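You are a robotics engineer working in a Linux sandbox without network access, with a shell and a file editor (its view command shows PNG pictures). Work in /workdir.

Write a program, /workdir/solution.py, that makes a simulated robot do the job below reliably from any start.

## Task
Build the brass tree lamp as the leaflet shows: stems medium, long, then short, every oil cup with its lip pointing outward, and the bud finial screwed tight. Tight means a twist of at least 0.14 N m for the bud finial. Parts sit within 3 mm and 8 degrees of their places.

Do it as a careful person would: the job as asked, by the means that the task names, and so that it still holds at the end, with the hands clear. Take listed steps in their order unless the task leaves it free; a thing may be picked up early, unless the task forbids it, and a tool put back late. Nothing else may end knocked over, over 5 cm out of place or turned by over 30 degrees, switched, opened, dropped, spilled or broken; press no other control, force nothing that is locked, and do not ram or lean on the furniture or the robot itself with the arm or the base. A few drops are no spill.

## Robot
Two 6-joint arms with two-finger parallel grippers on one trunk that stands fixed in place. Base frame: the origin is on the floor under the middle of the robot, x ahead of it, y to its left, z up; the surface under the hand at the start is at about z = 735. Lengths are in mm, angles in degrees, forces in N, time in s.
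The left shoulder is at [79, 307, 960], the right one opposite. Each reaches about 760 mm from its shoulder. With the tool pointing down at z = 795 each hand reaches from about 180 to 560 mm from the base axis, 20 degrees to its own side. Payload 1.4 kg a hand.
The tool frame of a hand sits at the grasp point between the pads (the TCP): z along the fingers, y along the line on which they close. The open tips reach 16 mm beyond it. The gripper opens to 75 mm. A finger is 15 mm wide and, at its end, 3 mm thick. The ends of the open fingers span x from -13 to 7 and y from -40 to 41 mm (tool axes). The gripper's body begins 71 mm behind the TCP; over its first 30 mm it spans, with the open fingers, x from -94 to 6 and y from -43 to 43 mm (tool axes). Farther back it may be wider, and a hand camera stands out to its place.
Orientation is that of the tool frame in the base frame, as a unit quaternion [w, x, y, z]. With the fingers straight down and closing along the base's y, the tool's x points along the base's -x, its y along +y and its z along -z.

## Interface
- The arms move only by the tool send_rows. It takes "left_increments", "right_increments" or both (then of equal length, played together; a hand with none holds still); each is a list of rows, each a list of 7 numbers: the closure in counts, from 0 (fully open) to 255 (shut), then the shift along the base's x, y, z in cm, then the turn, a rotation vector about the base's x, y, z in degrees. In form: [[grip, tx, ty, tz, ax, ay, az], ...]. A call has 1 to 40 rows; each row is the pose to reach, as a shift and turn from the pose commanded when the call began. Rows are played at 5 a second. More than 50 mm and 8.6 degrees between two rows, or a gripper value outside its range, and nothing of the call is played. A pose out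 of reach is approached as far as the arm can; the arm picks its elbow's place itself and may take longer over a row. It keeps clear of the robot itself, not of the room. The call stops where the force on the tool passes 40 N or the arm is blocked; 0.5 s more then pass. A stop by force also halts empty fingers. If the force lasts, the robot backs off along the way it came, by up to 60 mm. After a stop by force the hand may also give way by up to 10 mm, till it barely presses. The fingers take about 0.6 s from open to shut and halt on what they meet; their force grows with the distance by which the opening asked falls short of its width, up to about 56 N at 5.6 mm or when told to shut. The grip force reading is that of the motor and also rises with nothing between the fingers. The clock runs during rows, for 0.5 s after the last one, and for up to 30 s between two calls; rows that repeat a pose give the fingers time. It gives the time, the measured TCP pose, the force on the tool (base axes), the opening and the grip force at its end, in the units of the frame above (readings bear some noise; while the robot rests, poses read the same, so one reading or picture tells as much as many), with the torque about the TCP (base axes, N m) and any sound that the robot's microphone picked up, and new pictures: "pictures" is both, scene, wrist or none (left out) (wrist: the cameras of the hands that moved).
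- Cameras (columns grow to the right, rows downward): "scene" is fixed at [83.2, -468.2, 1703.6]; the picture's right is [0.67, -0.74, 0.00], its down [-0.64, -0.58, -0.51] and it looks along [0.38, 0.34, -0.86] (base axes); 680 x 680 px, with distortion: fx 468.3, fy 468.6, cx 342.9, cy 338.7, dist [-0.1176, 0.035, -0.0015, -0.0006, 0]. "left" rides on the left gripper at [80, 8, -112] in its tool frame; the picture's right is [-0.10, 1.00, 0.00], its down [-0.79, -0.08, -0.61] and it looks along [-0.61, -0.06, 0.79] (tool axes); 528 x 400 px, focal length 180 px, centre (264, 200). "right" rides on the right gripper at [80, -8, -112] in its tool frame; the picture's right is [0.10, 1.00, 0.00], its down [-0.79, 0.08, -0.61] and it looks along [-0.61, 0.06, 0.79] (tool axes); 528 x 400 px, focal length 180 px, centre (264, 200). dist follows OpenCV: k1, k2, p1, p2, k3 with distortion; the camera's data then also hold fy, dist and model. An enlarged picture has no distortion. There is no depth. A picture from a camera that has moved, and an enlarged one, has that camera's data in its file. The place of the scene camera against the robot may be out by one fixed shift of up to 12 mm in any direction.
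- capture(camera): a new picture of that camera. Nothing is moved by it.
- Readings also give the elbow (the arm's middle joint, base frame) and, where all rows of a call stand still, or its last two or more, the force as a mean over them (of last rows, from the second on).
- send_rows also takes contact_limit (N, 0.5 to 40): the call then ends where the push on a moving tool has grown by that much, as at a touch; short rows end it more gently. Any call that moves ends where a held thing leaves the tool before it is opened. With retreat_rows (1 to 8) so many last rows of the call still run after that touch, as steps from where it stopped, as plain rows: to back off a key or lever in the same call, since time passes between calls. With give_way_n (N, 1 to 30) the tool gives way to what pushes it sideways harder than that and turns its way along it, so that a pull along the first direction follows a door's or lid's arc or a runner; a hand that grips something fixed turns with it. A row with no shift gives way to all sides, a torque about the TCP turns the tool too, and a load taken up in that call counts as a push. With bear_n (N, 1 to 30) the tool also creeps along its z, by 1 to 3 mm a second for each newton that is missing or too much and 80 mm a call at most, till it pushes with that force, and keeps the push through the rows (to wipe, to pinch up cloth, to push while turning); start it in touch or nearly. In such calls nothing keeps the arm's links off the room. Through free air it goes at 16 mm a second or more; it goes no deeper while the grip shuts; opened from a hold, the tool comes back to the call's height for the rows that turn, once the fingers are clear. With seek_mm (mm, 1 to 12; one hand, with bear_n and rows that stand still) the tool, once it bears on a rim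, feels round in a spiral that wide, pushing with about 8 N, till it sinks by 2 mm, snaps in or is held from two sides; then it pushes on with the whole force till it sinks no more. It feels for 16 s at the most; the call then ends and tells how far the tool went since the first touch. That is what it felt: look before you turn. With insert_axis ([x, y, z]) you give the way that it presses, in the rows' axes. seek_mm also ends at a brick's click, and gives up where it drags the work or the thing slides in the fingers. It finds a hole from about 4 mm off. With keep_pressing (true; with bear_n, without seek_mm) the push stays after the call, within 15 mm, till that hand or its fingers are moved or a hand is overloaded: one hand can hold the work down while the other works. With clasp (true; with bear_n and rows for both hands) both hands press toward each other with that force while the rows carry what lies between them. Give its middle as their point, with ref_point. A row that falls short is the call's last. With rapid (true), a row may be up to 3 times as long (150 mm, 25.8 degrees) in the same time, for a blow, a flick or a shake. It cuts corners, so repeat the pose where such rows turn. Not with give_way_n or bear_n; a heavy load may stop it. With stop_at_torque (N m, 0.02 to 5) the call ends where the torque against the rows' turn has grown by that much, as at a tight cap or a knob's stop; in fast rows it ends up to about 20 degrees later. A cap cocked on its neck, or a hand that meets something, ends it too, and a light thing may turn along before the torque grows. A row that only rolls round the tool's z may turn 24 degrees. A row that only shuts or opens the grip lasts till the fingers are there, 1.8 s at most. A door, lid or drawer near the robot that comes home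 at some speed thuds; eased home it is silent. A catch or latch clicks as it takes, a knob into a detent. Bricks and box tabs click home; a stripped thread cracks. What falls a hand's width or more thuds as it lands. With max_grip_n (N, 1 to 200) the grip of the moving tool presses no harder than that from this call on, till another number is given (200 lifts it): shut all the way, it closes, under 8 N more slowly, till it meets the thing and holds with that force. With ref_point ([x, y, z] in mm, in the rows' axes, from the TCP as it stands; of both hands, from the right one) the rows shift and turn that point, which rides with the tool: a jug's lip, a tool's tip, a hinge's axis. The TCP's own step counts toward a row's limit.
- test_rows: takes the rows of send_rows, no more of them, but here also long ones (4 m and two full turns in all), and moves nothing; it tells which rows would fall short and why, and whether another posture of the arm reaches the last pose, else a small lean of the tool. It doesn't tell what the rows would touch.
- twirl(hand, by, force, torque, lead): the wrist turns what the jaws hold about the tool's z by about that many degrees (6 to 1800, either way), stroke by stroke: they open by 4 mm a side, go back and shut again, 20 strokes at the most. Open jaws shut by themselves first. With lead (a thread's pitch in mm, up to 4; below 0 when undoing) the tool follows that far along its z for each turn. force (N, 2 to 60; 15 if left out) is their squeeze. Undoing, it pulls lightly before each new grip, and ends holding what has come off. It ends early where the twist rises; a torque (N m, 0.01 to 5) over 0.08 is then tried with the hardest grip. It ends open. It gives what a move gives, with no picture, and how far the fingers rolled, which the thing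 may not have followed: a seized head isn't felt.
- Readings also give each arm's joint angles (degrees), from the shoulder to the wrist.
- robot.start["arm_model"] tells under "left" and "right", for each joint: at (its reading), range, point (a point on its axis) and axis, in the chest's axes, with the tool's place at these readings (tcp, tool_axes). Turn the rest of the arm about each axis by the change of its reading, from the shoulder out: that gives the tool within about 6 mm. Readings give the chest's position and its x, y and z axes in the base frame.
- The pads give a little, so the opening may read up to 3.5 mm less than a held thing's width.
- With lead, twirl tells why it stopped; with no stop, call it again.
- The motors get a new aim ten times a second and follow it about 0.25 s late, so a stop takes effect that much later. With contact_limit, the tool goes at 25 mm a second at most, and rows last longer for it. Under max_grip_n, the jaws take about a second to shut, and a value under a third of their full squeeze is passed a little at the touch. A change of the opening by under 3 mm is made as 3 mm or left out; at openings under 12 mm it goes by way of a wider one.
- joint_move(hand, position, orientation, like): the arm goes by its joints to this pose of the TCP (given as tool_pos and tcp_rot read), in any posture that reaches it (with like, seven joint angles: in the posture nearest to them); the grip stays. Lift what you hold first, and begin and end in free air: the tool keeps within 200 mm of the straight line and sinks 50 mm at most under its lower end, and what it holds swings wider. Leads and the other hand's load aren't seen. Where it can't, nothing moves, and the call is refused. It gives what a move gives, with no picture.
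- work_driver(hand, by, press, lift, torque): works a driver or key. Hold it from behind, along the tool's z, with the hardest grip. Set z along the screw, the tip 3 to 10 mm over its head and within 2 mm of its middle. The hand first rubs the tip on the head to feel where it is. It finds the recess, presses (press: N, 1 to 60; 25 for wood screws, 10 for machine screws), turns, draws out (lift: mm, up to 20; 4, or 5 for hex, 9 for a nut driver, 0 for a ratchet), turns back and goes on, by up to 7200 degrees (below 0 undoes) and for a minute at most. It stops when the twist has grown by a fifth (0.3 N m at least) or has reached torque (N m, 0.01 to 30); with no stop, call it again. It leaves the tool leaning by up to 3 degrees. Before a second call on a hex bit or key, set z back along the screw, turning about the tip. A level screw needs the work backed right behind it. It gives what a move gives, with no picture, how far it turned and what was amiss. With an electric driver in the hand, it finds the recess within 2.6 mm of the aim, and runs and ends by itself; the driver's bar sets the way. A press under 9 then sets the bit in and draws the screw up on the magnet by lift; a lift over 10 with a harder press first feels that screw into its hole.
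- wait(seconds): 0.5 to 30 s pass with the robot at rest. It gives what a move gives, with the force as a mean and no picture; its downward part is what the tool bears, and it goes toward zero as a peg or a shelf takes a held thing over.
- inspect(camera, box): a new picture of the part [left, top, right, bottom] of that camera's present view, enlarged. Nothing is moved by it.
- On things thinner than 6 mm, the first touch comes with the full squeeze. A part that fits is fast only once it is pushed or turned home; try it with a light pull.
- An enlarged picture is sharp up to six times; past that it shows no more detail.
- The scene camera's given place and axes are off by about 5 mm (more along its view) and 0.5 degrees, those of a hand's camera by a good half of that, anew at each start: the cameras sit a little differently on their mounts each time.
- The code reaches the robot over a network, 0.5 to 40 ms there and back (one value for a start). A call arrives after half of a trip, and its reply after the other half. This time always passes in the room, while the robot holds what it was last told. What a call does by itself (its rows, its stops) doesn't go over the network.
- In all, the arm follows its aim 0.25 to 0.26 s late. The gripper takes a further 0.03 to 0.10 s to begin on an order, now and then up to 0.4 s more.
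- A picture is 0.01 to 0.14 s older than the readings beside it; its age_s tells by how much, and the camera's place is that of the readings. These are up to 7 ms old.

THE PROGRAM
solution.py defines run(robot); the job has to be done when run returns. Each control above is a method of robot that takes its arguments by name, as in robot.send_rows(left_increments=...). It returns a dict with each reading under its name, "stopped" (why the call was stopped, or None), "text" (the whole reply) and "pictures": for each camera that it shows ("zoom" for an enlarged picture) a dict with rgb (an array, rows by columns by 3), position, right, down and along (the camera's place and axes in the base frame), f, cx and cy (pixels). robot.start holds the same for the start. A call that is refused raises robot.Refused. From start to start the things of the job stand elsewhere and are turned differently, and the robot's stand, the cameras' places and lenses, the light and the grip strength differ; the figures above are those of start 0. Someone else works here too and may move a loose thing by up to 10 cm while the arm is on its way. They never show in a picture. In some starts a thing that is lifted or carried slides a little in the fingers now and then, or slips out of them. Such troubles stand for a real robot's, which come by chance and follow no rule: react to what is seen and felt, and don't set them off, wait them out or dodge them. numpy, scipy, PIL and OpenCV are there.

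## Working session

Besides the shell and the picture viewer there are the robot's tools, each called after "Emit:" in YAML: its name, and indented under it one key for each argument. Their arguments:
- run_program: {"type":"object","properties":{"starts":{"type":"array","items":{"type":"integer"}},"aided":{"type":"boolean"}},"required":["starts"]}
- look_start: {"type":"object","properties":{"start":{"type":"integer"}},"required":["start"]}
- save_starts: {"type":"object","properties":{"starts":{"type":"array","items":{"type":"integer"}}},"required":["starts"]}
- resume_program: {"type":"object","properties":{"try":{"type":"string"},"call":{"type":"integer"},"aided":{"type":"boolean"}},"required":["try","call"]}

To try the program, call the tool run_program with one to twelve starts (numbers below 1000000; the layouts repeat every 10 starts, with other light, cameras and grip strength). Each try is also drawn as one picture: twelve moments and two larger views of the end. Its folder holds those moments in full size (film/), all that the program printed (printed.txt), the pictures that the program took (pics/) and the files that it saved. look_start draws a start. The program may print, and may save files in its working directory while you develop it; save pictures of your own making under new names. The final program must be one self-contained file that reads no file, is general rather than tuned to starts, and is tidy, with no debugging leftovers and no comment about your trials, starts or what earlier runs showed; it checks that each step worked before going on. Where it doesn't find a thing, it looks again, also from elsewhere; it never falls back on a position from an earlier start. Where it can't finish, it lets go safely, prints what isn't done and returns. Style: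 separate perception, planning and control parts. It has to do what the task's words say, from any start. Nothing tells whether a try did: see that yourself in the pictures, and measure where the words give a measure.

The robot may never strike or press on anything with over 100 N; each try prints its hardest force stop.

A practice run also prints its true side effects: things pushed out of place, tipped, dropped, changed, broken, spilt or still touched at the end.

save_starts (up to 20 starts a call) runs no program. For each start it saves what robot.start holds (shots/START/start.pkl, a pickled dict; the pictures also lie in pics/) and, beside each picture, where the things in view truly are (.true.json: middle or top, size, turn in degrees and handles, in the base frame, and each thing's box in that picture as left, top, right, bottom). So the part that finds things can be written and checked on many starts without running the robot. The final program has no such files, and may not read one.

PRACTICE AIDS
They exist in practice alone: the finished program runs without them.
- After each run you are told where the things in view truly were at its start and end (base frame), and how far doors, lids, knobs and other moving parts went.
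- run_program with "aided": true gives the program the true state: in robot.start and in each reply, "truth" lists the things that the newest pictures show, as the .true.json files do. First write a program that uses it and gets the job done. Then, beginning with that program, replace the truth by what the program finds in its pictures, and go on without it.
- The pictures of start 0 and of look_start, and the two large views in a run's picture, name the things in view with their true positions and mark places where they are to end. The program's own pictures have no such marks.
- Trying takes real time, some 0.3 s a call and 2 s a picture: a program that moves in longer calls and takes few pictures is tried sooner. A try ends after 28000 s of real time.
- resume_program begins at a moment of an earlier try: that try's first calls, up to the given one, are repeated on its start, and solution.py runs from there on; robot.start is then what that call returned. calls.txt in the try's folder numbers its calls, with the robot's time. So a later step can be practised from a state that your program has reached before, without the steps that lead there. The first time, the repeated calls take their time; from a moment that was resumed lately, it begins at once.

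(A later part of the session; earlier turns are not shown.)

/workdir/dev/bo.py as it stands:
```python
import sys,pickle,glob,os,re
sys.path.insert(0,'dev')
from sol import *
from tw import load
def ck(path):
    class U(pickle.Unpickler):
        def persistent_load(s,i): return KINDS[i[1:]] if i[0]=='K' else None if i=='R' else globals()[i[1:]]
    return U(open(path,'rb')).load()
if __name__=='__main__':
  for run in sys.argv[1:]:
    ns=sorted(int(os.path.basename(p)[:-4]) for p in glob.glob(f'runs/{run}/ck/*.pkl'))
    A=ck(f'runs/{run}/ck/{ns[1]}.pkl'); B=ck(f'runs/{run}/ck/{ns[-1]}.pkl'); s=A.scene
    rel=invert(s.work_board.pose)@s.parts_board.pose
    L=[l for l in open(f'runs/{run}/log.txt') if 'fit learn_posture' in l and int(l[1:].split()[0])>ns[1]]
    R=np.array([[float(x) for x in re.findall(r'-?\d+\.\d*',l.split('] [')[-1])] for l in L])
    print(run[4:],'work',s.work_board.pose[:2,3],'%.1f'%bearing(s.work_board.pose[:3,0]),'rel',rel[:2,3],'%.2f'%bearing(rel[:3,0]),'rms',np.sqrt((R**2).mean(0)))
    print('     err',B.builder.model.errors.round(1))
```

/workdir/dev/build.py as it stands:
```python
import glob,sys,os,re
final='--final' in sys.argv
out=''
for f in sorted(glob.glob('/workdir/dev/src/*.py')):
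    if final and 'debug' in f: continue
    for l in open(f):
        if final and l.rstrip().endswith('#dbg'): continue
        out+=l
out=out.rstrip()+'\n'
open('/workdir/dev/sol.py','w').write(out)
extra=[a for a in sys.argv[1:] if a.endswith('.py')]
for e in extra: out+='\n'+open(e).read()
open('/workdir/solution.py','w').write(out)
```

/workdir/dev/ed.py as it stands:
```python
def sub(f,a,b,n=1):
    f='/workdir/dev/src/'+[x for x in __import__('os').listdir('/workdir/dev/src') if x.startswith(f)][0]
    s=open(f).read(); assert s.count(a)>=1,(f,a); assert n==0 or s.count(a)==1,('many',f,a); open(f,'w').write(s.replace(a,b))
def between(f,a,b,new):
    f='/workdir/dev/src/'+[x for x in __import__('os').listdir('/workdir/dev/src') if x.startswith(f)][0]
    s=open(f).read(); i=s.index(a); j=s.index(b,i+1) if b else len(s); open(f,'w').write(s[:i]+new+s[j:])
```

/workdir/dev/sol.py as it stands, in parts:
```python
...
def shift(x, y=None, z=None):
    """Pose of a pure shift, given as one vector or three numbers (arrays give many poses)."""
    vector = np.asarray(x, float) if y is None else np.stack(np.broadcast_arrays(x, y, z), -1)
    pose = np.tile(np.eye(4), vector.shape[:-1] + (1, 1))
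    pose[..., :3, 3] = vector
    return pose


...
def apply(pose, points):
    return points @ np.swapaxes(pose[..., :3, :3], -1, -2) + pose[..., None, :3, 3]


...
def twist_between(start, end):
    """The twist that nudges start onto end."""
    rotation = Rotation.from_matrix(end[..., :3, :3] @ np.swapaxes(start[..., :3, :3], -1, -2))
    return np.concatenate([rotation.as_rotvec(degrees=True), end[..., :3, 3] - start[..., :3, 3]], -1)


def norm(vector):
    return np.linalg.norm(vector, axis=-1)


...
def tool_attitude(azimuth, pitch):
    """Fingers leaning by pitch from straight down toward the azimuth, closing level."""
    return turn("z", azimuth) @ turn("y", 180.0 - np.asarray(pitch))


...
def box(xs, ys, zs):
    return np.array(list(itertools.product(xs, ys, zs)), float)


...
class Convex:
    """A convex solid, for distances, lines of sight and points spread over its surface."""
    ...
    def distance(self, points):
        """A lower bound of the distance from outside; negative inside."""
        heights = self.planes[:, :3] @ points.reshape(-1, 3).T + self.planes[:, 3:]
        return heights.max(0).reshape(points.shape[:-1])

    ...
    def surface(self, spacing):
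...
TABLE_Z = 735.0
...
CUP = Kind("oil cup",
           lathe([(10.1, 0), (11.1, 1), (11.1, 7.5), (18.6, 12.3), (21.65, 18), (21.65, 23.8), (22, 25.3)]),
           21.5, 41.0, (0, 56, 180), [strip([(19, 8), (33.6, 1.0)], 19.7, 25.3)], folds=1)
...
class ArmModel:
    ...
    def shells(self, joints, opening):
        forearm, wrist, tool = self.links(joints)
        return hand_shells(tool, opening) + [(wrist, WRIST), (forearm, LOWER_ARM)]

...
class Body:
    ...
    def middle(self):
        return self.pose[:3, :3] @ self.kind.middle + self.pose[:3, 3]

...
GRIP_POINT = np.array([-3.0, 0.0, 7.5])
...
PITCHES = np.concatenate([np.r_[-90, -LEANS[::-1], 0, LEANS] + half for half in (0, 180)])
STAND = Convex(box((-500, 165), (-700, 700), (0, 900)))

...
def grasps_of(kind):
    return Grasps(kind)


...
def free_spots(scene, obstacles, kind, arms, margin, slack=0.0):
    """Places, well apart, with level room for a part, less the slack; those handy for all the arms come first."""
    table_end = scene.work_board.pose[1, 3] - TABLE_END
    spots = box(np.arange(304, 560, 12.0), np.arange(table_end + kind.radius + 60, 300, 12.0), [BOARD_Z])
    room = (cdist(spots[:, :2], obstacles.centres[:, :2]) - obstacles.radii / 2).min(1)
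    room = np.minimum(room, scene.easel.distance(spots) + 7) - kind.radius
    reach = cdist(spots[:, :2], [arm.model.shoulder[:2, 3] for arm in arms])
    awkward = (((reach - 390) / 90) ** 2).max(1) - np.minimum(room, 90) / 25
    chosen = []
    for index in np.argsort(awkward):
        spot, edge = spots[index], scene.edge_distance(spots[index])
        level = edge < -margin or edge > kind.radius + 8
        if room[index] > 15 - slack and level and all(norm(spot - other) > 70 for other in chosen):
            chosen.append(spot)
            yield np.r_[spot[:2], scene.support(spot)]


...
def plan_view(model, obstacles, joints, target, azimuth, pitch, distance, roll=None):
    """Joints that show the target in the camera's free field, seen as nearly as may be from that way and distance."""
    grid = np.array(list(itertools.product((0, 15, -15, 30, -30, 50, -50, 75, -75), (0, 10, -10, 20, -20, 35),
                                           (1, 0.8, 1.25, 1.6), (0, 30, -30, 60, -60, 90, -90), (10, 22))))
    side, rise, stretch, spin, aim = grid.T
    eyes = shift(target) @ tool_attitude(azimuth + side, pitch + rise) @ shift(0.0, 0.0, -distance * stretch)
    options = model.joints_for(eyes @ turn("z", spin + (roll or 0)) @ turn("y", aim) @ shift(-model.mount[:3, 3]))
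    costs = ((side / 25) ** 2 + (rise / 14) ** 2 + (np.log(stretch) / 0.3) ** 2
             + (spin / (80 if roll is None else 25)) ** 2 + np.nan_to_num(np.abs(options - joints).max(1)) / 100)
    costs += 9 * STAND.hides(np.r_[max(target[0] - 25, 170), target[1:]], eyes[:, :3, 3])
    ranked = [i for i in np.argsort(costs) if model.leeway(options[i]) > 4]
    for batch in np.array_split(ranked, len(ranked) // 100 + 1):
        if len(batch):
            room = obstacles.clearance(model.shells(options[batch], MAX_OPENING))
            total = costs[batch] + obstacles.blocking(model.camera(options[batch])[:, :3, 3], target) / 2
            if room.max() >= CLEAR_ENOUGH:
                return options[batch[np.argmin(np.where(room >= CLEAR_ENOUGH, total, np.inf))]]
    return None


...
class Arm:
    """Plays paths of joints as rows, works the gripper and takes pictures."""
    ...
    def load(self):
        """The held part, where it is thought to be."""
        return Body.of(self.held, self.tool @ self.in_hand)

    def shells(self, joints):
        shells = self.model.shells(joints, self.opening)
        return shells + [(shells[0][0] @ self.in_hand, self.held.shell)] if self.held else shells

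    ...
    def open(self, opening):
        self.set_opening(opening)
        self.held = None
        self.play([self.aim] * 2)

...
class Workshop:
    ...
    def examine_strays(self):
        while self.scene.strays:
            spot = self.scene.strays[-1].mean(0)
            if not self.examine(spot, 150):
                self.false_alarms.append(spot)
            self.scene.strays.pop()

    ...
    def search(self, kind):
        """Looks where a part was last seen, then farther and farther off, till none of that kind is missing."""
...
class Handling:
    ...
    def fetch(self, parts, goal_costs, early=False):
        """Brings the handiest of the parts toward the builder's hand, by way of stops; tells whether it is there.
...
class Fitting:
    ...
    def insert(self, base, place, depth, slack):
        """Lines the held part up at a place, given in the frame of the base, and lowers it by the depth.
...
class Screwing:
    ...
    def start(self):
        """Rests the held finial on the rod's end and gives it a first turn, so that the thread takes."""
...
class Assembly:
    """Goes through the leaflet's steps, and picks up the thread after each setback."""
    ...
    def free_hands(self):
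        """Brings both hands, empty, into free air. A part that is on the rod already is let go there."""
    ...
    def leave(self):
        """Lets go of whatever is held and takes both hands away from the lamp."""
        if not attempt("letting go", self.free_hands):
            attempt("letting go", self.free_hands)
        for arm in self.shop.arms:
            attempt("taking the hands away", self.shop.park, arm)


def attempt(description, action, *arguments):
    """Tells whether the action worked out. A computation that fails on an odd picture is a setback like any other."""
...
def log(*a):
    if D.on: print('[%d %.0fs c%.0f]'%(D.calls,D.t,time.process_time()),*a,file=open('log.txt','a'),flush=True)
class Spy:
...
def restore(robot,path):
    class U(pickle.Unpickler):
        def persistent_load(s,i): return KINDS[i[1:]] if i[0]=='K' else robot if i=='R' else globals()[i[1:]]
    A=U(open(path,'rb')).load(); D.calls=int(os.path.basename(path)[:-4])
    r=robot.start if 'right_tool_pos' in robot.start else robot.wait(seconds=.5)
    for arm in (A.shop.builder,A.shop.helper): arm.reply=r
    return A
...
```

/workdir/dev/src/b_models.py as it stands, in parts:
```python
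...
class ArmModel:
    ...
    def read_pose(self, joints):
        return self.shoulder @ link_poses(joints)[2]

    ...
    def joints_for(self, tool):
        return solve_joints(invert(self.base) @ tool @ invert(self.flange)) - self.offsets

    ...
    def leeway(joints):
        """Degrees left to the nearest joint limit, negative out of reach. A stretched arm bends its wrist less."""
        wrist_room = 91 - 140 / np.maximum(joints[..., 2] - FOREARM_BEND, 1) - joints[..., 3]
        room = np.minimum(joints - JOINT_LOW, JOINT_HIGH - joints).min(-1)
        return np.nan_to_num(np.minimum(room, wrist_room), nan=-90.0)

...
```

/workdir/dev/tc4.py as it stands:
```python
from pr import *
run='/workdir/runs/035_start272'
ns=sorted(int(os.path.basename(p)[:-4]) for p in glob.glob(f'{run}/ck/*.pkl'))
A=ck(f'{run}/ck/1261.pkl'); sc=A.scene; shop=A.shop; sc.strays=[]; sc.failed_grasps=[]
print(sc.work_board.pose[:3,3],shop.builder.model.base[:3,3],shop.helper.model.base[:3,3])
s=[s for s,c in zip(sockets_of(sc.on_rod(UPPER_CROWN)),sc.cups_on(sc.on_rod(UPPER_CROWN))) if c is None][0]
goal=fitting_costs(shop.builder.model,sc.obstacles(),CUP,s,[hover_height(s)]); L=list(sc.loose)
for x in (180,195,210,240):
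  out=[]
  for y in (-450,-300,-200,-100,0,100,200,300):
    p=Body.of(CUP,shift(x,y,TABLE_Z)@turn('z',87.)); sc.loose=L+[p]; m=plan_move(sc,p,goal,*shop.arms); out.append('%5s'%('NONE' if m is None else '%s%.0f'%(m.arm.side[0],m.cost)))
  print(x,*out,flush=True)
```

```bash
cd /workdir && cat > dev/x12.py <<'E'
def run(robot):
    rng=np.random.default_rng(1); out=[]
    arms=[Arm(robot,'right'),Arm(robot,'left')]
    for n in range(4000):
        arm=arms[n%2]; m=arm.model; s=-1 if arm.side=='right' else 1
        y=s*rng.uniform(-100,480); z=rng.choice([750,790,850]); az=rng.uniform(-180,180); a=rng.uniform(-50,60)
        xs=np.arange(330,149,-6.)
        tools=shift(xs,y+0*xs,z+0*xs)@tool_attitude(az,a)@shift(-GRIP_POINT)
        q=m.joints_for(tools); ok=np.logical_and.accumulate(m.leeway(q)>2)
        if ok.sum()<12: continue
        q=q[ok]; path=np.vstack([np.linspace(arm.aim,q[0],8)[1:-1],q])
        tw=twist_between(arm.commanded,m.read_pose(path))
        rows=np.c_[np.full(len(tw),60.),tw[:,3:]/10,tw[:,:3]]
        try: r=robot.test_rows(**{f'{arm.side}_increments':rows.tolist()})
        except Exception as e: print('ref',e); continue
        out.append((arm.side,y,z,az,a,q,r['text']))
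        if len(out)<6: print(arm.side,y,z,az,a,len(q),r['text'][:600])
        if len(out)>=260: break
    pickle.dump((out,[a.model.shoulder for a in arms]),open('probe.pkl','wb'))
E
python3 dev/build.py dev/x12.py; grep -n "class ArmModel" -A100 dev/src/*.py | grep -n "def shells" -A16 | cut -d- -f4- ; grep -n "def hand_shells" -B32 -A10 dev/src/b_models.py
```

```text
        forearm, wrist, tool = self.links(joints)
        return hand_shells(tool, opening) + [(wrist, WRIST), (forearm, LOWER_ARM)]

    def joints_for(self, tool):
        return solve_joints(invert(self.base) @ tool @ invert(self.flange)) - self.offsets

    @staticmethod
    def leeway(joints):
        """Degrees left to the nearest joint limit, negative out of reach. A stretched arm bends its wrist less."""
        wrist_room = 91 - 140 / np.maximum(joints[..., 2] - FOREARM_BEND, 1) - joints[..., 3]
        room = np.minimum(joints - JOINT_LOW, JOINT_HIGH - joints).min(-1)
        return np.nan_to_num(np.minimum(room, wrist_room), nan=-90.0)

    def learn(self, joints, camera, covariance):
        """Takes in one measured camera pose and fits the errors to all of them."""
        covariance = covariance + np.diag([0.12] * 3 + [0.7] * 3) ** 2
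88-                   (3.8, ROD_HEIGHT - 1), (2.9, ROD_HEIGHT)], 96),
89-            0.0, 0.0, (0,))
90-STACK = [MEDIUM, LOWER_CROWN, LONG, UPPER_CROWN, SHORT, FINIAL]
91-KIT = [CUP] * 7 + STACK
92-LOWER_DRAG, UPPER_DRAG = 1.3, 2.3  # the finial takes the crowns along by about these angles as it comes tight
93-CROWN_YAW = {LOWER_CROWN: 45.0 + LOWER_DRAG, UPPER_CROWN: UPPER_DRAG}
94-
95-MAX_OPENING = 75.0
96-UPPER_ARM, FOREARM, WRIST_LINK, FOREARM_BEND = 264.0, 252.24, 74.0, 13.76
97-WRIST_TO_TCP = np.array([44.0, 0.0, 166.3])
98-JOINT_LOW = np.array([-140.0, -88.0, 31.0, -88.0, -88.0, -118.0])
99-JOINT_HIGH = np.array([140.0, 118.0, 172.0, 88.0, 88.0, 118.0])
100-
101-FINGER_SECTIONS = [box((-4, 6.3), (0, 2.6), [15.2]), box((-13.4, 6.2), (0, 4.6), [6]),
102-                   box((-27, 6.4), (0.7, 6.7), [-9.2]), box((-56.4, 6.4), (3.6, 17), [-35]),
103-                   box((-80, 6.4), (3.6, 25), [-52]), box((-94, 6.4), (3.6, 25), [-64])]
104-FINGER_PIECES = [np.vstack(FINGER_SECTIONS[first:last]) for first, last in ((0, 3), (2, 4), (3, 6))]
105-HAND_PIECES = [box((-94, 8), (-44, 44), (-95, -64)),
106-               np.vstack([ring(32, z, 8) + [-44, 0, 0] for z in (-90, -200)]),
107-               box((-92, -70), (-22, 22), (-112, -90))]
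108-CAMERA_PIECES = [box((-15, 80), (-6, 6), (-130, -118)),
109-                 np.vstack([box([x], (-22, 22), [z]) for x, z in ((76, -122), (92, -103), (107, -118), (91, -137))])]
110-FINGER, HAND, CAMERA = Shell(FINGER_PIECES), Shell(HAND_PIECES), Shell(CAMERA_PIECES)
111-WRIST = Shell([box((-105, 35), (-40, 40), (-45, 39)), box((-43, 43), (-43, 43), (-117, -40))])
112-LOWER_ARM = Shell([box((-56, 42), (-44, 44), (-FOREARM, 0))])
113-
114-
115-def finger_poses(opening):
116-    """Both fingers in the tool frame; the second is the mirror image of the first."""
117-    return [np.diag([1.0, side, 1.0, 1.0]) @ shift(0.0, np.asarray(opening) / 2, 0.0) for side in (1, -1)]
118-
119-
120:def hand_shells(tool, opening):
121-    return [(tool, HAND), (tool, CAMERA)] + [(tool @ finger, FINGER) for finger in finger_poses(opening)]
122-
123-
124-def link_poses(joints):
125-    """Poses of forearm, wrist and tool in the shoulder's frame."""
126-    q = np.moveaxis(np.asarray(joints, float), -1, 0)
127-    elbow = turn("z", q[0]) @ shift(20, 0, 0) @ turn("y", q[1]) @ shift(0, 0, UPPER_ARM)
128-    forearm = elbow @ turn("y", q[2] - FOREARM_BEND) @ shift(0, 0, FOREARM)
129-    wrist = forearm @ turn("y", q[3] + FOREARM_BEND) @ shift(0, 0, WRIST_LINK)
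130-    return forearm, wrist, wrist @ turn("x", q[4]) @ turn("z", q[5]) @ shift(WRIST_TO_TCP)
```

Emit:
run_program:
  starts: [0]
  aided: true

```text
start 0: the program ran to its end; ended at 11 s after 260 calls; force stops 0; side effects: none; picture: runs/039_start0/film.png
truly, at the start (base frame, mm): medium lamp stem middle [669.0, -376.0, 757.0], turned -153.0 degrees; four-armed crown middle [520.0, 140.0, 759.0], turned -90.0 degrees; brass oil cup middle [391.0, 344.0, 760.0], turned 2.0 degrees; brass oil cup middle [487.0, 366.0, 760.0], turned 100.0 degrees; brass oil cup middle [561.0, 360.0, 760.0], turned 110.0 degrees; brass oil cup middle [390.0, 212.0, 760.0], turned 175.0 degrees; long lamp stem middle [637.0, -515.0, 750.0], turned 88.0 degrees; three-armed crown middle [428.0, -476.0, 759.0], turned -12.0 degrees; brass oil cup middle [360.0, 303.0, 751.0], turned 46.0 degrees; brass oil cup middle [486.0, 275.0, 760.0], turned -110.0 degrees; brass oil cup middle [563.0, 272.0, 760.0], turned -30.0 degrees; short lamp stem middle [551.0, -473.0, 761.0], turned -163.0 degrees; bud finial middle [672.0, -294.0, 748.0], turned -57.0 degrees; green school t-shirt middle [423.0, 561.0, 769.0], its own corners (two of the hem, then the upper outer ends) [[436.0, 528.0, 745.0], [440.0, 554.0, 740.0], [508.0, 619.0, 740.0], [321.0, 534.0, 740.0]], the middle of its top edge [405.0, 605.0, 741.0], 22% lying open; washing basket middle [420.0, 555.0, 780.0], turned 0.0 degrees; lamp foot middle [478.0, -260.0, 863.0], turned -90.0 degrees
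truly, at the end (base frame, mm): medium lamp stem middle [669.0, -376.0, 757.0], turned -153.0 degrees; four-armed crown middle [520.0, 140.0, 759.0], turned -90.0 degrees; brass oil cup middle [391.0, 344.0, 760.0], turned 2.0 degrees; brass oil cup middle [487.0, 366.0, 760.0], turned 100.0 degrees; brass oil cup middle [561.0, 360.0, 760.0], turned 110.0 degrees; brass oil cup middle [390.0, 212.0, 760.0], turned 175.0 degrees; long lamp stem middle [637.0, -515.0, 750.0], turned 88.0 degrees; three-armed crown middle [428.0, -476.0, 759.0], turned -12.0 degrees; brass oil cup middle [360.0, 303.0, 751.0], turned 46.0 degrees; brass oil cup middle [486.0, 275.0, 760.0], turned -110.0 degrees; brass oil cup middle [563.0, 272.0, 760.0], turned -30.0 degrees; short lamp stem middle [551.0, -473.0, 761.0], turned -163.0 degrees; bud finial middle [672.0, -294.0, 748.0], turned -57.0 degrees; green school t-shirt middle [423.0, 561.0, 769.0], its own corners (two of the hem, then the upper outer ends) [[436.0, 528.0, 745.0], [440.0, 554.0, 740.0], [508.0, 619.0, 740.0], [321.0, 534.0, 740.0]], the middle of its top edge [405.0, 605.0, 741.0], 22% lying open; washing basket middle [420.0, 555.0, 780.0], turned 0.0 degrees; lamp foot middle [478.0, -260.0, 863.0], turned -90.0 degrees
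left 80.86224216608156 850 -27.602478369872756 41.04728532024859 31 left hand would fall short: row 29, 30, 31, 32, 33, 34, 35, 36, 37 (row 29: the arm would meet the robot's body; short by 4.0 mm and 0.0 degrees; no clear posture reaches the last pose from here)
left 212.12312166718135 790 -61.29658206032683 36.72715737712447 17 left hand would fall short: row 22, 23 (row 22: the arm would meet the robot's body; short by 3.0 mm and 0.0 degrees; no clear posture reaches the last pose from here; it does with the tool turned by [-6.0, 11.0, -9.0] degrees about the base axes)
left 18.004039592166777 790 -85.56719744093418 32.54011398930578 31 left hand would fall short: row 25, 26, 27, 28, 29, 30, 31, 32, 33, 34, 35, 36, 37 (row 25: the arm would meet the robot's body; short by 8.0 mm and 0.0 degrees; no clear posture reaches the last pose from here)
left 320.37816564864954 790 14.841667997076314 -19.541967555009208 31 left hand would fall short: row 32, 33, 34, 35, 36, 37 (row 32: the arm would meet the robot's body; short by 3.0 mm and 0.0 degrees; no clear posture reaches the last pose from here)
left 261.62405821175025 850 99.60592116322726 17.430363115834453 15 every row is in reach
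```

```bash
cd /workdir/dev && cat > ko.py <<'E'
import pickle,re,numpy as np,sys
sys.path.insert(0,'/workdir/dev')
from sol import *
out,sh=pickle.load(open('/workdir/runs/039_start0/probe.pkl','rb'))
st=pickle.load(open('/workdir/shots/0/start.pkl','rb'))
class R: start=st
arms={s:Arm(R,s) for s in('right','left')}
rows=[]
for side,y,z,az,a,q,text in out:
    m=arms[side].model
    mm=re.search(r'\(row (\d+): ([^;]*); short by ([\d.]+) mm',text)
    if mm and 'body' not in mm[2]: print('other',mm[2]); continue
    if mm:
        k=int(mm[1])-7; short=float(mm[3])
        if k<1: continue
        tool=shift(min(short,6),0,0)@m.tool(q[k]); hit=True
    else: tool=m.tool(q[-1]); hit=False
    j=m.joints_for(tool); ds=[]
    for pose,shell in m.shells(j,57.):
        pts=apply(pose,np.vstack([s.surface(8.) for s in shell.solids])); d=STAND.distance(pts); i=d.argmin(); ds.append((d[i],pts[i]))
    ds=[ds[0],ds[1],min(ds[2:4],key=lambda t:t[0]),ds[4],ds[5]]
    i=int(np.argmin([d for d,_ in ds])); rows.append((hit,side,y,z,az,a,i,ds[i][0],ds[i][1],[d for d,_ in ds]))
names=['hand','cam','finger','wrist','arm']
for hit in (True,False):
  print('HIT' if hit else 'FREE')
  for r in sorted([r for r in rows if r[0]==hit],key=lambda r:(r[6],r[8][2])):
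    if hit or r[7]<8: print(r[1][0],'%-6s d %5.1f at'%(names[r[6]],r[7]),r[8].round(),'az %4.0f a %3.0f'%r[4:6],np.round(r[9]))
E
python3 ko.py | head -190
```

```text
other the arm would meet the other arm
HIT
r hand   d -11.2 at [ 154. -493.  862.] az   -5 a  -1 [-11.   2. -11.  24. 109.]
l hand   d  -2.4 at [163. 377. 874.] az  132 a -38 [ -2.  53.   3.  21. 107.]
l hand   d  -7.1 at [158. 202. 888.] az -141 a -32 [ -7.  59.  -0.  34. 119.]
l cam    d -36.9 at [128.  21. 750.] az   28 a  57 [-25. -37.  44. -35.  32.]
r cam    d -38.3 at [127. -57. 781.] az   39 a  47 [ -5. -38.  29. -17.  37.]
r cam    d -35.9 at [129. -40. 781.] az   46 a  60 [ -9. -36.  14. -28.  38.]
l cam    d -43.7 at [121. 439. 782.] az  -44 a  46 [ -8. -44.  14. -26.  62.]
r cam    d -26.4 at [ 139. -128.  783.] az  -10 a  46 [  4. -26.  77.  -5.  52.]
l cam    d  -5.6 at [159. 167. 785.] az   46 a  37 [31. -6. 50. 23. 69.]
l cam    d -10.2 at [155. 131. 795.] az   33 a  42 [ 25. -10.  66.  15.  62.]
r cam    d  -4.6 at [ 160. -359.  795.] az  -38 a  33 [45. -5. 65. 27. 65.]
r cam    d  -7.8 at [ 157. -180.  799.] az  -51 a  54 [14. -8. 36. -2. 79.]
l cam    d -15.8 at [149. 167. 800.] az  -38 a  54 [ 14. -16.  51.  -1.  60.]
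l cam    d -20.1 at [145. 312. 801.] az  -53 a  31 [ 20. -20.  22.  13.  72.]
l cam    d -13.8 at [151. 249. 814.] az  -66 a  26 [  6. -14.   4.   4.  73.]
r cam    d -11.9 at [153.  -3. 819.] az   27 a  39 [ 45. -12.  73.  29.  83.]
l cam    d  -6.3 at [159. 150. 821.] az  -10 a  38 [49. -6. 99. 38. 89.]
l cam    d  -3.8 at [161.  17. 824.] az   19 a  37 [55. -4. 93. 39. 95.]
l cam    d -19.7 at [145. 345. 825.] az  -61 a  37 [  6. -20.   7.  18.  95.]
r cam    d  -3.6 at [ 161. -295.  827.] az  -67 a  21 [16. -4. 12. 17. 78.]
l cam    d   6.9 at [172. 287. 831.] az  -74 a  43 [11.  7.  8. 13. 85.]
l cam    d  -5.5 at [160. 225. 832.] az   62 a  43 [17. -5. 20. 19. 91.]
r cam    d  -3.3 at [162.  26. 834.] az  -51 a  33 [40. -3. 44. 26. 99.]
r cam    d -17.8 at [ 147. -419.  840.] az   47 a  40 [ 27. -18.  35.  15.  96.]
r cam    d -11.3 at [154.  10. 840.] az   23 a  31 [ 59. -11.  82.  44.  94.]
r cam    d  -8.6 at [156. -92. 842.] az    6 a  60 [37. -9. 93. 21. 96.]
l cam    d  -8.7 at [156. 156. 844.] az   45 a  15 [48. -9. 48. 54. 80.]
l cam    d -20.6 at [144. 147. 846.] az  -60 a  14 [ 10. -21.   7.  14.  74.]
r cam    d  -2.8 at [ 162. -319.  846.] az  -67 a  29 [ 16.  -3.  14.  23. 102.]
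l cam    d -18.8 at [146. 372. 847.] az  -65 a  58 [ -5. -19.  -3.  31. 116.]
l cam    d  -5.4 at [160. 114. 847.] az   41 a  29 [ 55.  -5.  61.  43. 107.]
r cam    d  -6.0 at [ 159. -236.  849.] az  -30 a  28 [ 67.  -6.  77.  60. 104.]
r cam    d -11.7 at [153. 110. 855.] az  -51 a  10 [ 35. -12.  32.  40.  70.]
l cam    d -36.3 at [129. 443. 855.] az  -51 a  10 [ 11. -36.   8.  26.  82.]
r cam    d -18.6 at [146. -32. 855.] az   29 a  10 [ 59. -19.  60.  60.  70.]
l cam    d -13.6 at [151. 356. 856.] az    8 a   9 [ 84. -14.  89.  72.  79.]
l cam    d -16.2 at [149. 407. 856.] az  -27 a  55 [ 43. -16.  66.  32. 114.]
l cam    d  -5.0 at [160. 106. 858.] az  -68 a   9 [12. -5.  6. 17. 71.]
r cam    d -13.1 at [ 152. -575.  860.] az   70 a   7 [  1. -13.  -6.   3.  79.]
l cam    d -16.4 at [149. 502. 860.] az  -61 a   7 [ 13. -16.   7.  23.  80.]
l cam    d -39.4 at [ 75. -45. 861.] az   -8 a  20 [-13. -39.  -2.  23. 107.]
l cam    d -38.7 at [119. 402. 861.] az  -36 a  -0 [  9. -39.   5.  35.  78.]
l cam    d -38.4 at [116. -34. 862.] az  -32 a  -1 [  7. -38.   4.  25.  62.]
l cam    d -20.4 at [145.  48. 864.] az  -62 a  52 [  1. -20.   3.  37. 104.]
r cam    d -33.4 at [  73. -429.  867.] az  -21 a  -4 [-25. -33. -27.  -9.  73.]
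r cam    d -32.4 at [  85. -174.  868.] az   -0 a  -4 [  0. -32.  -4.   6.  73.]
r cam    d -16.3 at [149.  14. 869.] az  -59 a   3 [ 17. -16.  10.  25.  75.]
r cam    d -28.7 at [ 136. -333.  869.] az  -46 a  -6 [ 10. -29.   4.  31.  71.]
l cam    d -25.1 at [140.  99. 870.] az  -13 a   3 [ 67. -25.  68.  64.  72.]
r cam    d -24.7 at [140. -36. 870.] az    8 a   3 [ 71. -25.  73.  64.  71.]
l cam    d -29.0 at [ 64. 128. 871.] az  -28 a  41 [ -3. -29. -18.  56. 135.]
r cam    d -27.0 at [  46. -136.  873.] az   -8 a  40 [ -3. -27. -19.  66. 146.]
l cam    d -26.1 at [ 72. 401. 874.] az   -1 a  14 [-10. -26.  -1.  24. 112.]
r cam    d   3.9 at [169. -47. 874.] az  -71 a   1 [15.  4.  7. 22. 77.]
l cam    d -24.8 at [139.  47. 875.] az   35 a -10 [  9. -25.   3.  37.  66.]
l cam    d -24.6 at [118. -42. 875.] az   36 a  13 [  1. -25.   3.  29. 110.]
r cam    d -22.7 at [ 142. -290.  875.] az   47 a -10 [ 13. -23.   6.  38.  67.]
l cam    d -24.2 at [138. 291. 876.] az   48 a  39 [ -1. -24.  -7.  59. 131.]
r cam    d -19.3 at [ 146. -417.  876.] az   49 a -11 [ 14. -19.   6.  50.  68.]
r cam    d -20.7 at [ 144. -192.  877.] az   55 a  -3 [ 14. -21.   7.  28.  70.]
l cam    d -19.0 at [146. 412. 878.] az  -61 a  17 [ 10. -19.   7.  31. 112.]
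r cam    d -21.0 at [ 120. -326.  879.] az  -41 a  12 [  3. -21.   3.  23. 112.]
r cam    d -19.6 at [ 130. -283.  880.] az  -65 a  37 [  0. -20. -15.  62. 140.]
r cam    d -19.0 at [ 100. -222.  881.] az    5 a  37 [ 14. -19.  20.  62. 140.]
l cam    d -18.4 at [146. 311. 882.] az   58 a  -5 [ 11. -18.   4.  27.  72.]
r cam    d -18.1 at [ 130. -215.  882.] az   21 a -16 [  8. -18.  -5.  36.  56.]
r cam    d  -8.7 at [156. -60. 882.] az   63 a  -4 [15. -9.  7. 28. 61.]
l cam    d -16.2 at [108. 466. 884.] az   -9 a -17 [  7. -16. -12.  35.  55.]
l cam    d -15.4 at [101.  11. 885.] az  -27 a   9 [  1. -15.   2.  25. 107.]
l cam    d -12.9 at [131. 422. 887.] az  -29 a -21 [ 12. -13.  -4.  54.  70.]
r cam    d -12.8 at [ 149. -507.  887.] az   53 a   7 [  7. -13.   3.  28. 113.]
l cam    d -12.5 at [146. -66. 888.] az   36 a -21 [ 13. -12.   0.  48.  51.]
l cam    d -11.3 at [144.  49. 889.] az  -41 a -23 [ 12. -11.  -1.  48.  55.]
l cam    d  -9.4 at [155. 133. 891.] az  -65 a  12 [ 13.  -9.   7.  23. 109.]
l cam    d  -9.0 at [123. 459. 891.] az  -42 a   5 [  6.  -9.   3.  27. 112.]
l cam    d  -7.5 at [158.  -4. 892.] az   46 a -28 [15. -7.  1. 52. 51.]
r cam    d  -1.2 at [ 105. -510.  899.] az   16 a   1 [  2.  -1.   2.  25. 110.]
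r cam    d  -0.4 at [  94. -471.  900.] az   10 a   1 [  0.  -0.   1.  25. 110.]
r cam    d   2.6 at [ 135. -314.  903.] az  -48 a  -1 [ 10.   3.   4.  29. 109.]
l finger d -13.1 at [152. 227. 747.] az   23 a -26 [ 12.  -9. -13.  59.  79.]
l finger d -23.4 at [142. 362. 748.] az  -11 a -32 [ 13.  -6. -23.  60.  83.]
l finger d -12.6 at [152. 179. 750.] az   36 a -39 [ 17.  -2. -13.  71.  87.]
l finger d -21.1 at [144. 147. 750.] az   28 a -41 [ 16.  -4. -21.  69.  81.]
l finger d -18.1 at [147. 292. 751.] az   38 a -46 [ 16.   6. -18.  68.  93.]
r finger d -10.1 at [155. -64. 752.] az  -48 a -48 [ 17.  16. -10.  67.  65.]
l finger d -32.5 at [132. 375. 752.] az  -24 a -50 [ 15.   2. -33.  78. 105.]
r finger d   2.2 at [ 167. -415.  757.] az   57 a -44 [19. 19.  2. 65. 89.]
l finger d   0.5 at [166. 377. 758.] az   56 a -46 [19. 20.  1. 50. 65.]
l finger d   7.3 at [172. 311. 759.] az   91 a -34 [16. 41.  7. 16. 40.]
r finger d  -0.4 at [ 165. -277.  769.] az  103 a -29 [ 5. 54. -0.  6. 49.]
r finger d  -0.9 at [ 164. -248.  783.] az   -0 a  -3 [  2.   6.  -1.  23. 107.]
l finger d   2.0 at [167.  88. 784.] az  -19 a -10 [ 8. 15.  2. 30. 98.]
l finger d  -2.1 at [163.  61. 784.] az  -14 a -11 [ 8. 17. -2. 30. 95.]
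l finger d  -0.5 at [164. -10. 784.] az  -10 a -12 [12. 18. -1. 35. 91.]
r finger d  -0.2 at [165. -94. 785.] az  -22 a -17 [14. 22. -0. 48. 89.]
l finger d  -0.3 at [165. 345. 786.] az   15 a -20 [20. 23. -0. 58. 91.]
l finger d  -4.8 at [160. 106. 786.] az    5 a -21 [21. 22. -5. 51. 80.]
l finger d   1.6 at [167. 138. 789.] az  -26 a -33 [32. 35.  2. 77. 91.]
l finger d   2.5 at [167. 281. 791.] az   29 a -42 [ 40.  36.   2.  98. 113.]
r finger d   2.1 at [ 167. -431.  791.] az   31 a -43 [ 39.  36.   2.  95. 106.]
l finger d   4.4 at [169.  13. 795.] az  -35 a -20 [16. 25.  4. 51. 75.]
l finger d   5.2 at [170. 108. 795.] az   38 a -22 [18. 28.  5. 58. 83.]
r finger d   7.3 at [ 172. -288.  797.] az -106 a -35 [11. 60.  7. 14. 68.]
l finger d   8.2 at [173. 315. 798.] az  -59 a -50 [26. 34.  8. 57. 84.]
l finger d   6.5 at [172.  68. 804.] az   71 a -36 [17. 22.  7. 22. 28.]
r finger d   9.2 at [174.  83. 804.] az   93 a -10 [18. 49.  9. 11. 54.]
l finger d  -9.0 at [156. 540. 805.] az   92 a -31 [ 0. 33. -9. -6. 59.]
r finger d   8.2 at [ 173. -390.  805.] az   69 a -32 [19. 20.  8. 51. 59.]
l finger d   2.7 at [168. 101. 806.] az -149 a  -9 [ 3. 85.  3.  6. 65.]
l finger d   6.6 at [172. 139. 808.] az  -76 a  29 [12. 10.  7.  8. 71.]
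r finger d   8.9 at [ 174. -195.  808.] az  -89 a -25 [18. 39.  9. 26. 54.]
r finger d   6.3 at [ 171. -352.  810.] az   76 a -15 [16. 18.  6. 36. 66.]
l finger d   8.5 at [173. 263. 810.] az  -90 a  -6 [18. 40.  8. 10. 73.]
l finger d   5.4 at [170. 320. 814.] az  113 a -26 [ 9. 66.  5. 12. 82.]
r finger d   3.0 at [168.  29. 816.] az  142 a  -4 [ 7. 91.  3. 19. 63.]
r finger d   6.6 at [ 172. -274.  816.] az   84 a  16 [15. 26.  7. 20. 82.]
r finger d -25.7 at [ 139. -486.  819.] az -122 a  -1 [-18.  56. -26.  -8.  75.]
l finger d   0.5 at [166.  27. 822.] az -157 a   0 [ 4. 92.  1. 16. 68.]
l finger d   7.7 at [173. 202. 824.] az  -99 a   1 [17. 67.  8. 24. 79.]
r finger d   0.5 at [165.  30. 827.] az  163 a   3 [ 3. 93.  0. 19. 66.]
l finger d   5.1 at [170. 288. 831.] az  103 a -18 [12. 64.  5. 25. 93.]
r finger d   5.9 at [171. 110. 832.] az  131 a -17 [ 7. 79.  6. 11. 79.]
l finger d   4.7 at [170. 179. 833.] az -134 a   8 [12. 98.  5. 36. 79.]
l finger d   4.4 at [169. 376. 836.] az   68 a -49 [16. 34.  4. 34. 63.]
l finger d   7.3 at [ 172. -142.  838.] az  -97 a  11 [17. 59.  7. 18. 68.]
l finger d   7.0 at [172. 180. 839.] az -106 a -13 [14. 70.  7. 13. 98.]
r finger d   7.3 at [172. 150. 839.] az   91 a -13 [17. 42.  7. 16. 84.]
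l finger d   6.8 at [172. 242. 843.] az -104 a  15 [16. 74.  7. 38. 81.]
r finger d   8.6 at [ 174. -284.  843.] az   93 a  16 [18. 51.  9. 17. 81.]
l finger d   1.2 at [166. 165. 844.] az    7 a  -9 [ 22.  72.   1.  74. 154.]
l finger d   0.1 at [165. -26. 844.] az   -5 a  -9 [ 21.  72.   0.  72. 151.]
l finger d   7.4 at [172. 277. 844.] az -111 a -41 [  9.  58.   7.  16. 102.]
l finger d  -0.9 at [164.   7. 844.] az  -11 a -12 [ 21.  70.  -1.  69. 147.]
l finger d   0.2 at [165.  79. 845.] az   -2 a -15 [ 22.  68.   0.  70. 145.]
l finger d   5.4 at [170. 107. 845.] az  -75 a -33 [16. 34.  5. 23. 52.]
l finger d   6.1 at [171.  60. 845.] az  -86 a  33 [14. 29.  6. 17. 97.]
r finger d   1.2 at [166. -34. 845.] az    5 a -17 [ 22.  67.   1.  67. 141.]
l finger d   5.3 at [170. -49. 846.] az   58 a -32 [16. 34.  5. 45. 60.]
r finger d -25.6 at [ 139. -485.  846.] az  -23 a -19 [ 14.  65. -26.  59. 137.]
l finger d   4.7 at [170. 302. 846.] az  -25 a -19 [ 21.  67.   5.  74. 137.]
l finger d   3.0 at [168. 347. 846.] az  -12 a -20 [ 25.  67.   3.  73. 136.]
l finger d   1.7 at [167. 166. 846.] az  -17 a -23 [ 25.  67.   2.  71. 130.]
r finger d   7.1 at [ 172. -346.  847.] az  -79 a -26 [17. 31.  7. 18. 74.]
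r finger d   6.3 at [ 171. -102.  849.] az  -33 a -34 [ 33.  70.   6.  82. 113.]
l finger d   5.9 at [171. 366. 850.] az   80 a -17 [16. 25.  6. 15. 90.]
l finger d   1.2 at [166. 124. 850.] az   14 a  -2 [  2.   4.   1.  23. 106.]
l finger d   4.4 at [169. 279. 850.] az   50 a  -2 [ 11.   4.   4.  42. 108.]
l finger d   3.5 at [169. 310. 850.] az   65 a -12 [12. 17.  4. 33. 99.]
r finger d   1.7 at [167.  27. 850.] az   19 a  -7 [ 5. 11.  2. 26. 98.]
l finger d   4.8 at [170. 190. 850.] az   48 a  -8 [ 12.  13.   5.  38. 103.]
l finger d   5.5 at [170. 221. 851.] az   40 a -46 [ 38.  76.   5.  98. 123.]
l finger d   4.8 at [170. 134. 852.] az   43 a -48 [ 36.  76.   5.  89. 114.]
r finger d   5.6 at [ 171. -146.  854.] az  -34 a -17 [ 22.  68.   6.  68. 143.]
r finger d   5.3 at [ 170. -157.  855.] az   41 a -22 [ 20.  67.   5.  65. 129.]
l finger d   7.6 at [173. -78. 855.] az   50 a -25 [ 20.  66.   8.  58. 128.]
l finger d   7.9 at [173. 218. 855.] az  -49 a -25 [ 19.  66.   8.  63. 124.]
l finger d   5.9 at [171.  51. 856.] az -104 a  -3 [ 15.  70.   6.  23. 105.]
r finger d   5.5 at [170. -20. 857.] az  154 a  29 [ 10. 112.   5.  58.  65.]
r finger d   6.7 at [ 172. -156.  857.] az  122 a  30 [15. 98.  7. 51. 73.]
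l finger d   7.8 at [173. 156. 857.] az   59 a -43 [23. 70.  8. 65. 99.]
r finger d   7.1 at [ 172. -445.  861.] az   81 a   3 [ 16.  22.   7.  27. 111.]
r finger d   8.8 at [ 174. -372.  862.] az -105 a  37 [18. 79.  9. 41. 67.]
l finger d   3.6 at [169. 435. 863.] az  133 a   1 [ 11.  92.   4.  26. 110.]
l finger d   8.8 at [174. 190. 863.] az -115 a  40 [17. 92.  9. 53. 69.]
l finger d -27.7 at [137. 435. 866.] az   68 a   5 [ 20.  52. -28.  85. 163.]
r finger d -22.4 at [ 143. -443.  867.] az  -44 a   0 [ 21.  60. -22.  85. 161.]
l finger d -23.9 at [139. 459. 876.] az  146 a   9 [ 19.  68. -24.  89. 165.]
r finger d -15.7 at [ 149. -263.  878.] az   96 a -24 [ -7.  59. -16.  51. 132.]
r finger d -21.6 at [ 141. -219.  878.] az  110 a -19 [-11.  65. -22.  53. 141.]
r finger d -21.2 at [ 139. -449.  879.] az -137 a -10 [  4.  71. -21.  69. 152.]
r finger d -15.8 at [149.  84. 883.] az   14 a  35 [  2. -14. -16.  68. 150.]
r finger d -12.8 at [ 152. -316.  883.] az  -39 a  28 [  8.   2. -13.  75. 153.]
r finger d  -6.1 at [ 159. -303.  883.] az  -74 a  55 [ -3.  -6.  -6.  37. 123.]
r finger d  -4.2 at [161. 122. 885.] az  110 a  17 [  5.  72.  -4.  25. 105.]
l finger d  -8.2 at [157. 305. 885.] az   22 a  25 [ 10.  11.  -8.  77. 154.]
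l finger d -15.1 at [150.  15. 885.] az -156 a  25 [ -9.  87. -15.  30. 105.]
l finger d -13.0 at [152.  90. 885.] az  -28 a  23 [ 11.  14. -13.  77. 158.]
l finger d -11.5 at [154. 460. 885.] az  116 a  41 [  1.  71. -11.  32.  96.]
l finger d -12.0 at [153. 130. 886.] az   28 a  22 [ 12.  17. -12.  88. 164.]
l finger d   1.2 at [166. 126. 887.] az -111 a  56 [11. 79.  1. 44. 75.]
r finger d -12.4 at [ 148. -274.  888.] az  -54 a  33 [  4.  -9. -12.  78. 154.]
r finger d  -7.2 at [ 158. -206.  888.] az   67 a  17 [ 15.  28.  -7.  82. 162.]
l finger d -12.0 at [153. 229. 888.] az   26 a  17 [ 15.  29. -12.  86. 164.]
r finger d -11.7 at [ 151. -233.  888.] az  122 a   6 [ 20.  71. -12.  88. 163.]
r finger d  -7.0 at [158.   8. 889.] az   58 a  14 [ 17.  33.  -7.  82. 163.]
r finger d  -7.2 at [158.  38. 889.] az  116 a  25 [  0.  76.  -7.  31. 105.]
l finger d  -8.7 at [156. 104. 889.] az   45 a  14 [ 17.  35.  -9.  84. 166.]
r finger d  -7.9 at [ 157. -288.  889.] az   49 a  14 [ 17.  35.  -8.  85. 163.]Exception ignored on flushing sys.stdout:
BrokenPipeError: [Errno 32] Broken pipe
```

```bash
cd /workdir/dev && cat > e75.py <<'E'
from ed import *
sub('d_','STAND = Convex(box((-500, 165), (-700, 700), (0, 900)))','STAND = Convex(box((-500, 176), (-700, 700), (0, 900)))  # with the margin that the robot keeps from it')
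sub('d_','max(target[0] - 25, 170)','max(target[0] - 20, 180)')
sub('d_','''    """Places, well apart, with level room for a part, less the slack; those handy for all the arms come first."""
''','''    """Places, well apart, with level room for a part, less the slack.

    Those come first that are handy for all the arms, and would still be if somebody pushed the part aside.
    """
''')
sub('d_','''- np.minimum(room, 90) / 25
''','''- np.minimum(room, 90) / 25 + np.maximum(345 - spots[:, 0], 0) / 30
''')
E
python3 e75.py && cd .. && python3 dev/build.py && cd dev && sed -i 's/for x in (180,195,210,240)/for x in (195,205,215,230,245)/' tc4.py && python3 tc4.py; cd .. ; cat > dev/x11.py <<'E'
RESUME='/workdir/runs/035_start272/ck/349.pkl'
_sl=Assembly.steps_left
def run(robot):
    robot=Spy(robot); A=restore(robot,RESUME); shop=A.shop; sc=A.scene
    attempt('free',A.free_hands); shop.examine_strays(); shop.search(CUP)
    cup=min((p for p in sc.loose if p.kind is CUP and p.middle[0]>300),key=lambda p:p.middle[1])
    global free_spots
    real=free_spots
    for spot in ((232,-60),(215,-130),(207,110),(225,200)):
        free_spots=lambda *a,**k: iter([np.r_[spot,TABLE_Z]])
        def go():
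            A.free_hands()
            c=min((p for p in sc.loose if p.kind is CUP and norm(p.middle[:2]-[189,11])>30),key=lambda p:norm(p.middle[:2]-[200,0]))
            A.handling.fetch([c],np.zeros(grasps_of(CUP).costs.shape),early=True)
        for _ in range(2):
            log('SPOT',spot)
            if attempt('spot %s'%(spot,),go): break
    free_spots=real
    attempt('back',go); A.leave()
E
python3 dev/build.py dev/x11.py
```

```text
[ 482.74 -384.05  747.  ] [  47.46 -292.79  951.45] [ 71.78 291.91 948.79]
195   r41  NONE   r41   r41   r41   l40   l40   l40
205   r24   r23   r24   r24   r24   l24   l23   l23
215   r20   r18   r18   r20   l19   l18   l18   l18
230   r13   r13   r13   r13   r16   l16   l16   l16
245    r5    r6    r7    r8    r8   l14   l14   l14
```

Emit:
resume_program:
  try: "035_start272"
  call: 349
  aided: true

```text
start 272: the program ran to its end; ended at 610 s after 133 calls; force stops 0; side effects: none; picture: runs/040_start272/film.png
truly, at the start (base frame, mm): medium lamp stem middle [627.0, -308.0, 757.0], turned -52.0 degrees; four-armed crown middle [520.0, 90.0, 759.0], turned -90.0 degrees; brass oil cup middle [356.0, 339.0, 747.0], turned 55.0 degrees; brass oil cup middle [445.0, 304.0, 760.0], turned 176.0 degrees; brass oil cup middle [561.0, 310.0, 760.0], turned 110.0 degrees; brass oil cup middle [390.0, 46.0, 760.0], turned -81.0 degrees; long lamp stem middle [493.0, -492.0, 777.0], turned -43.0 degrees; three-armed crown middle [369.0, -536.0, 759.0], turned 159.0 degrees; brass oil cup middle [414.0, 219.0, 760.0], turned -80.0 degrees; brass oil cup middle [486.0, 225.0, 760.0], turned -110.0 degrees; brass oil cup middle [563.0, 222.0, 760.0], turned -30.0 degrees; short lamp stem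 middle [641.0, -552.0, 751.0], turned -99.0 degrees; bud finial middle [668.0, -220.0, 748.0], turned -67.0 degrees; green school t-shirt middle [423.0, 511.0, 769.0], its own corners (two of the hem, then the upper outer ends) [[436.0, 478.0, 745.0], [440.0, 504.0, 740.0], [508.0, 569.0, 740.0], [321.0, 484.0, 740.0]], the middle of its top edge [405.0, 555.0, 741.0], 22% lying open; washing basket middle [420.0, 505.0, 780.0], turned 0.0 degrees; lamp foot middle [478.0, -310.0, 863.0], turned -90.0 degrees
truly, at the end (base frame, mm): medium lamp stem middle [477.0, -310.0, 809.0], turned -22.0 degrees; four-armed crown middle [478.0, -310.0, 843.0], turned -180.0 degrees; brass oil cup middle [356.0, 339.0, 747.0], turned 55.0 degrees; brass oil cup middle [540.0, -371.0, 848.0], turned -45.0 degrees; brass oil cup middle [561.0, 310.0, 760.0], turned 110.0 degrees; brass oil cup middle [319.0, 26.0, 748.0], turned -129.0 degrees; long lamp stem middle [493.0, -492.0, 777.0], turned -43.0 degrees; three-armed crown middle [369.0, -536.0, 759.0], turned 159.0 degrees; brass oil cup middle [414.0, 219.0, 760.0], turned -80.0 degrees; brass oil cup middle [186.0, 26.0, 748.0], turned 87.0 degrees; brass oil cup middle [563.0, 222.0, 760.0], turned -30.0 degrees; short lamp stem middle [641.0, -552.0, 751.0], turned -99.0 degrees; bud finial middle [394.0, -111.0, 748.0], turned -149.0 degrees; green school t-shirt middle [423.0, 511.0, 769.0], its own corners (two of the hem, then the upper outer ends) [[436.0, 478.0, 745.0], [440.0, 504.0, 740.0], [508.0, 569.0, 740.0], [321.0, 484.0, 740.0]], the middle of its top edge [405.0, 555.0, 741.0], 22% lying open; washing basket middle [420.0, 505.0, 780.0], turned 0.0 degrees; lamp foot middle [478.0, -310.0, 863.0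], turned -90.0 degrees
```

```bash
cd /workdir && grep -n "MOVE\|SPOT\|SETBACK\|TEXT\|gripped\|STOPPED" runs/040_start272/log.txt | cut -c1-200
```

```text
9:[369 476s c9] SPOT (232, -60)
10:[369 476s c9] MOVE oil cup(390,41 t0) r c12 a=-24 wp=24 az=-67 -> (232,-60 t0)
14:[378 495s c9] gripped oil cup width 42.1 of 41.0 [ 0.39 -0.37  0.33  0.46 -1.35 -1.4 ]
20:[392 509s c10] SPOT (215, -130)
21:[392 509s c10] MOVE oil cup(230,-61 t0) r c11 a=-32 wp=32 az=-20 -> (215,-130 t0)
25:[400 518s c11] gripped oil cup width 40.5 of 41.0 [ 0.24 -0.21 -0.02  0.45 -0.3  -0.07]
31:[414 530s c12] SPOT (207, 110)
32:[414 530s c12] MOVE oil cup(211,-132 t0) r c12 a=-39 wp=39 az=1 -> (207,110 t0)
36:[422 539s c13] gripped oil cup width 40.5 of 41.0 [ 0.25  0.25  0.3  -0.73  0.28 -0.98]
42:[436 553s c13] SPOT (225, 200)
43:[436 553s c14] MOVE oil cup(205,111 t0) l c11 a=-39 wp=39 az=-20 -> (225,200 t0)
48:[445 568s c14] gripped oil cup width 40.5 of 41.0 [ 0.37  0.26  0.02 -1.31  0.32  0.72]
54:[459 581s c15] MOVE oil cup(224,203 t0) l c10 a=-32 wp=32 az=-40 -> (328,15 t0)
58:[467 590s c16] gripped oil cup width 40.5 of 41.0 [ 0.22  0.2   0.29 -0.95  0.95 -0.4 ]
```

```bash
cd /workdir && python3 dev/build.py && cd dev && (OMP_NUM_THREADS=1 OPENBLAS_NUM_THREADS=1 timeout 560 python3 pr.py 0 26 > /tmp/pr_a.txt 2>&1 & OMP_NUM_THREADS=1 OPENBLAS_NUM_THREADS=1 timeout 560 python3 pr.py 26 52 > /tmp/pr_b.txt 2>&1; wait); cat /tmp/pr_a.txt /tmp/pr_b.txt | cut -c1-200
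```

```text
0 fy -313 21 moves 10s 
1 fy -256 21 moves 18s 
2 fy -310 22 moves 15s 
3 fy -262 21 moves 10s 
4 fy -259 22 moves 10s 
5 fy -260 21 moves 9s 
6 fy -263 22 moves 9s 
7 fy -157 23 moves 10s 
8 fy -310 23 moves 14s 
9 fy -312 21 moves 13s 
10 fy -260 22 moves 14s 
11 fy -208 22 moves 11s 
12 fy -155 22 moves 10s 
13 fy -255 21 moves 11s 
14 fy -262 22 moves 15s 
15 fy -312 22 moves 15s 
16 fy -261 23 moves 13s 
17 fy -208 20 moves 13s 
18 fy -262 21 moves 15s 
19 fy -258 22 moves 11s 
20 fy -313 22 moves 12s 
21 fy -256 23 moves 15s 
22 fy -310 22 moves 11s 
23 fy -262 24 moves 10s 
24 fy -259 22 moves 10s 
25 fy -260 23 moves 9s 
26 fy -263 23 moves 17s 
27 fy -157 22 moves 16s [' n0 oil cup(581,632 t56 az160) pick inf goal 2']
28 fy -310 23 moves 15s 
29 fy -312 20 moves 11s 
30 fy -260 22 moves 9s 
31 fy -208 22 moves 14s 
32 fy -155 24 moves 10s 
33 fy -255 21 moves 9s 
34 fy -262 24 moves 10s 
35 fy -312 23 moves 10s 
36 fy -261 21 moves 9s 
37 fy -208 24 moves 13s 
38 fy -262 21 moves 10s 
39 fy -258 20 moves 10s 
40 fy -313 21 moves 16s 
41 fy -256 21 moves 11s 
42 fy -310 20 moves 9s 
43 fy -262 20 moves 14s 
44 fy -259 22 moves 10s 
45 fy -260 21 moves 9s 
46 fy -263 24 moves 13s 
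47 fy -157 22 moves 9s 
48 fy -310 21 moves 12s 
49 fy -312 21 moves 9s 
50 fy -260 20 moves 14s 
51 fy -208 21 moves 12s 
```

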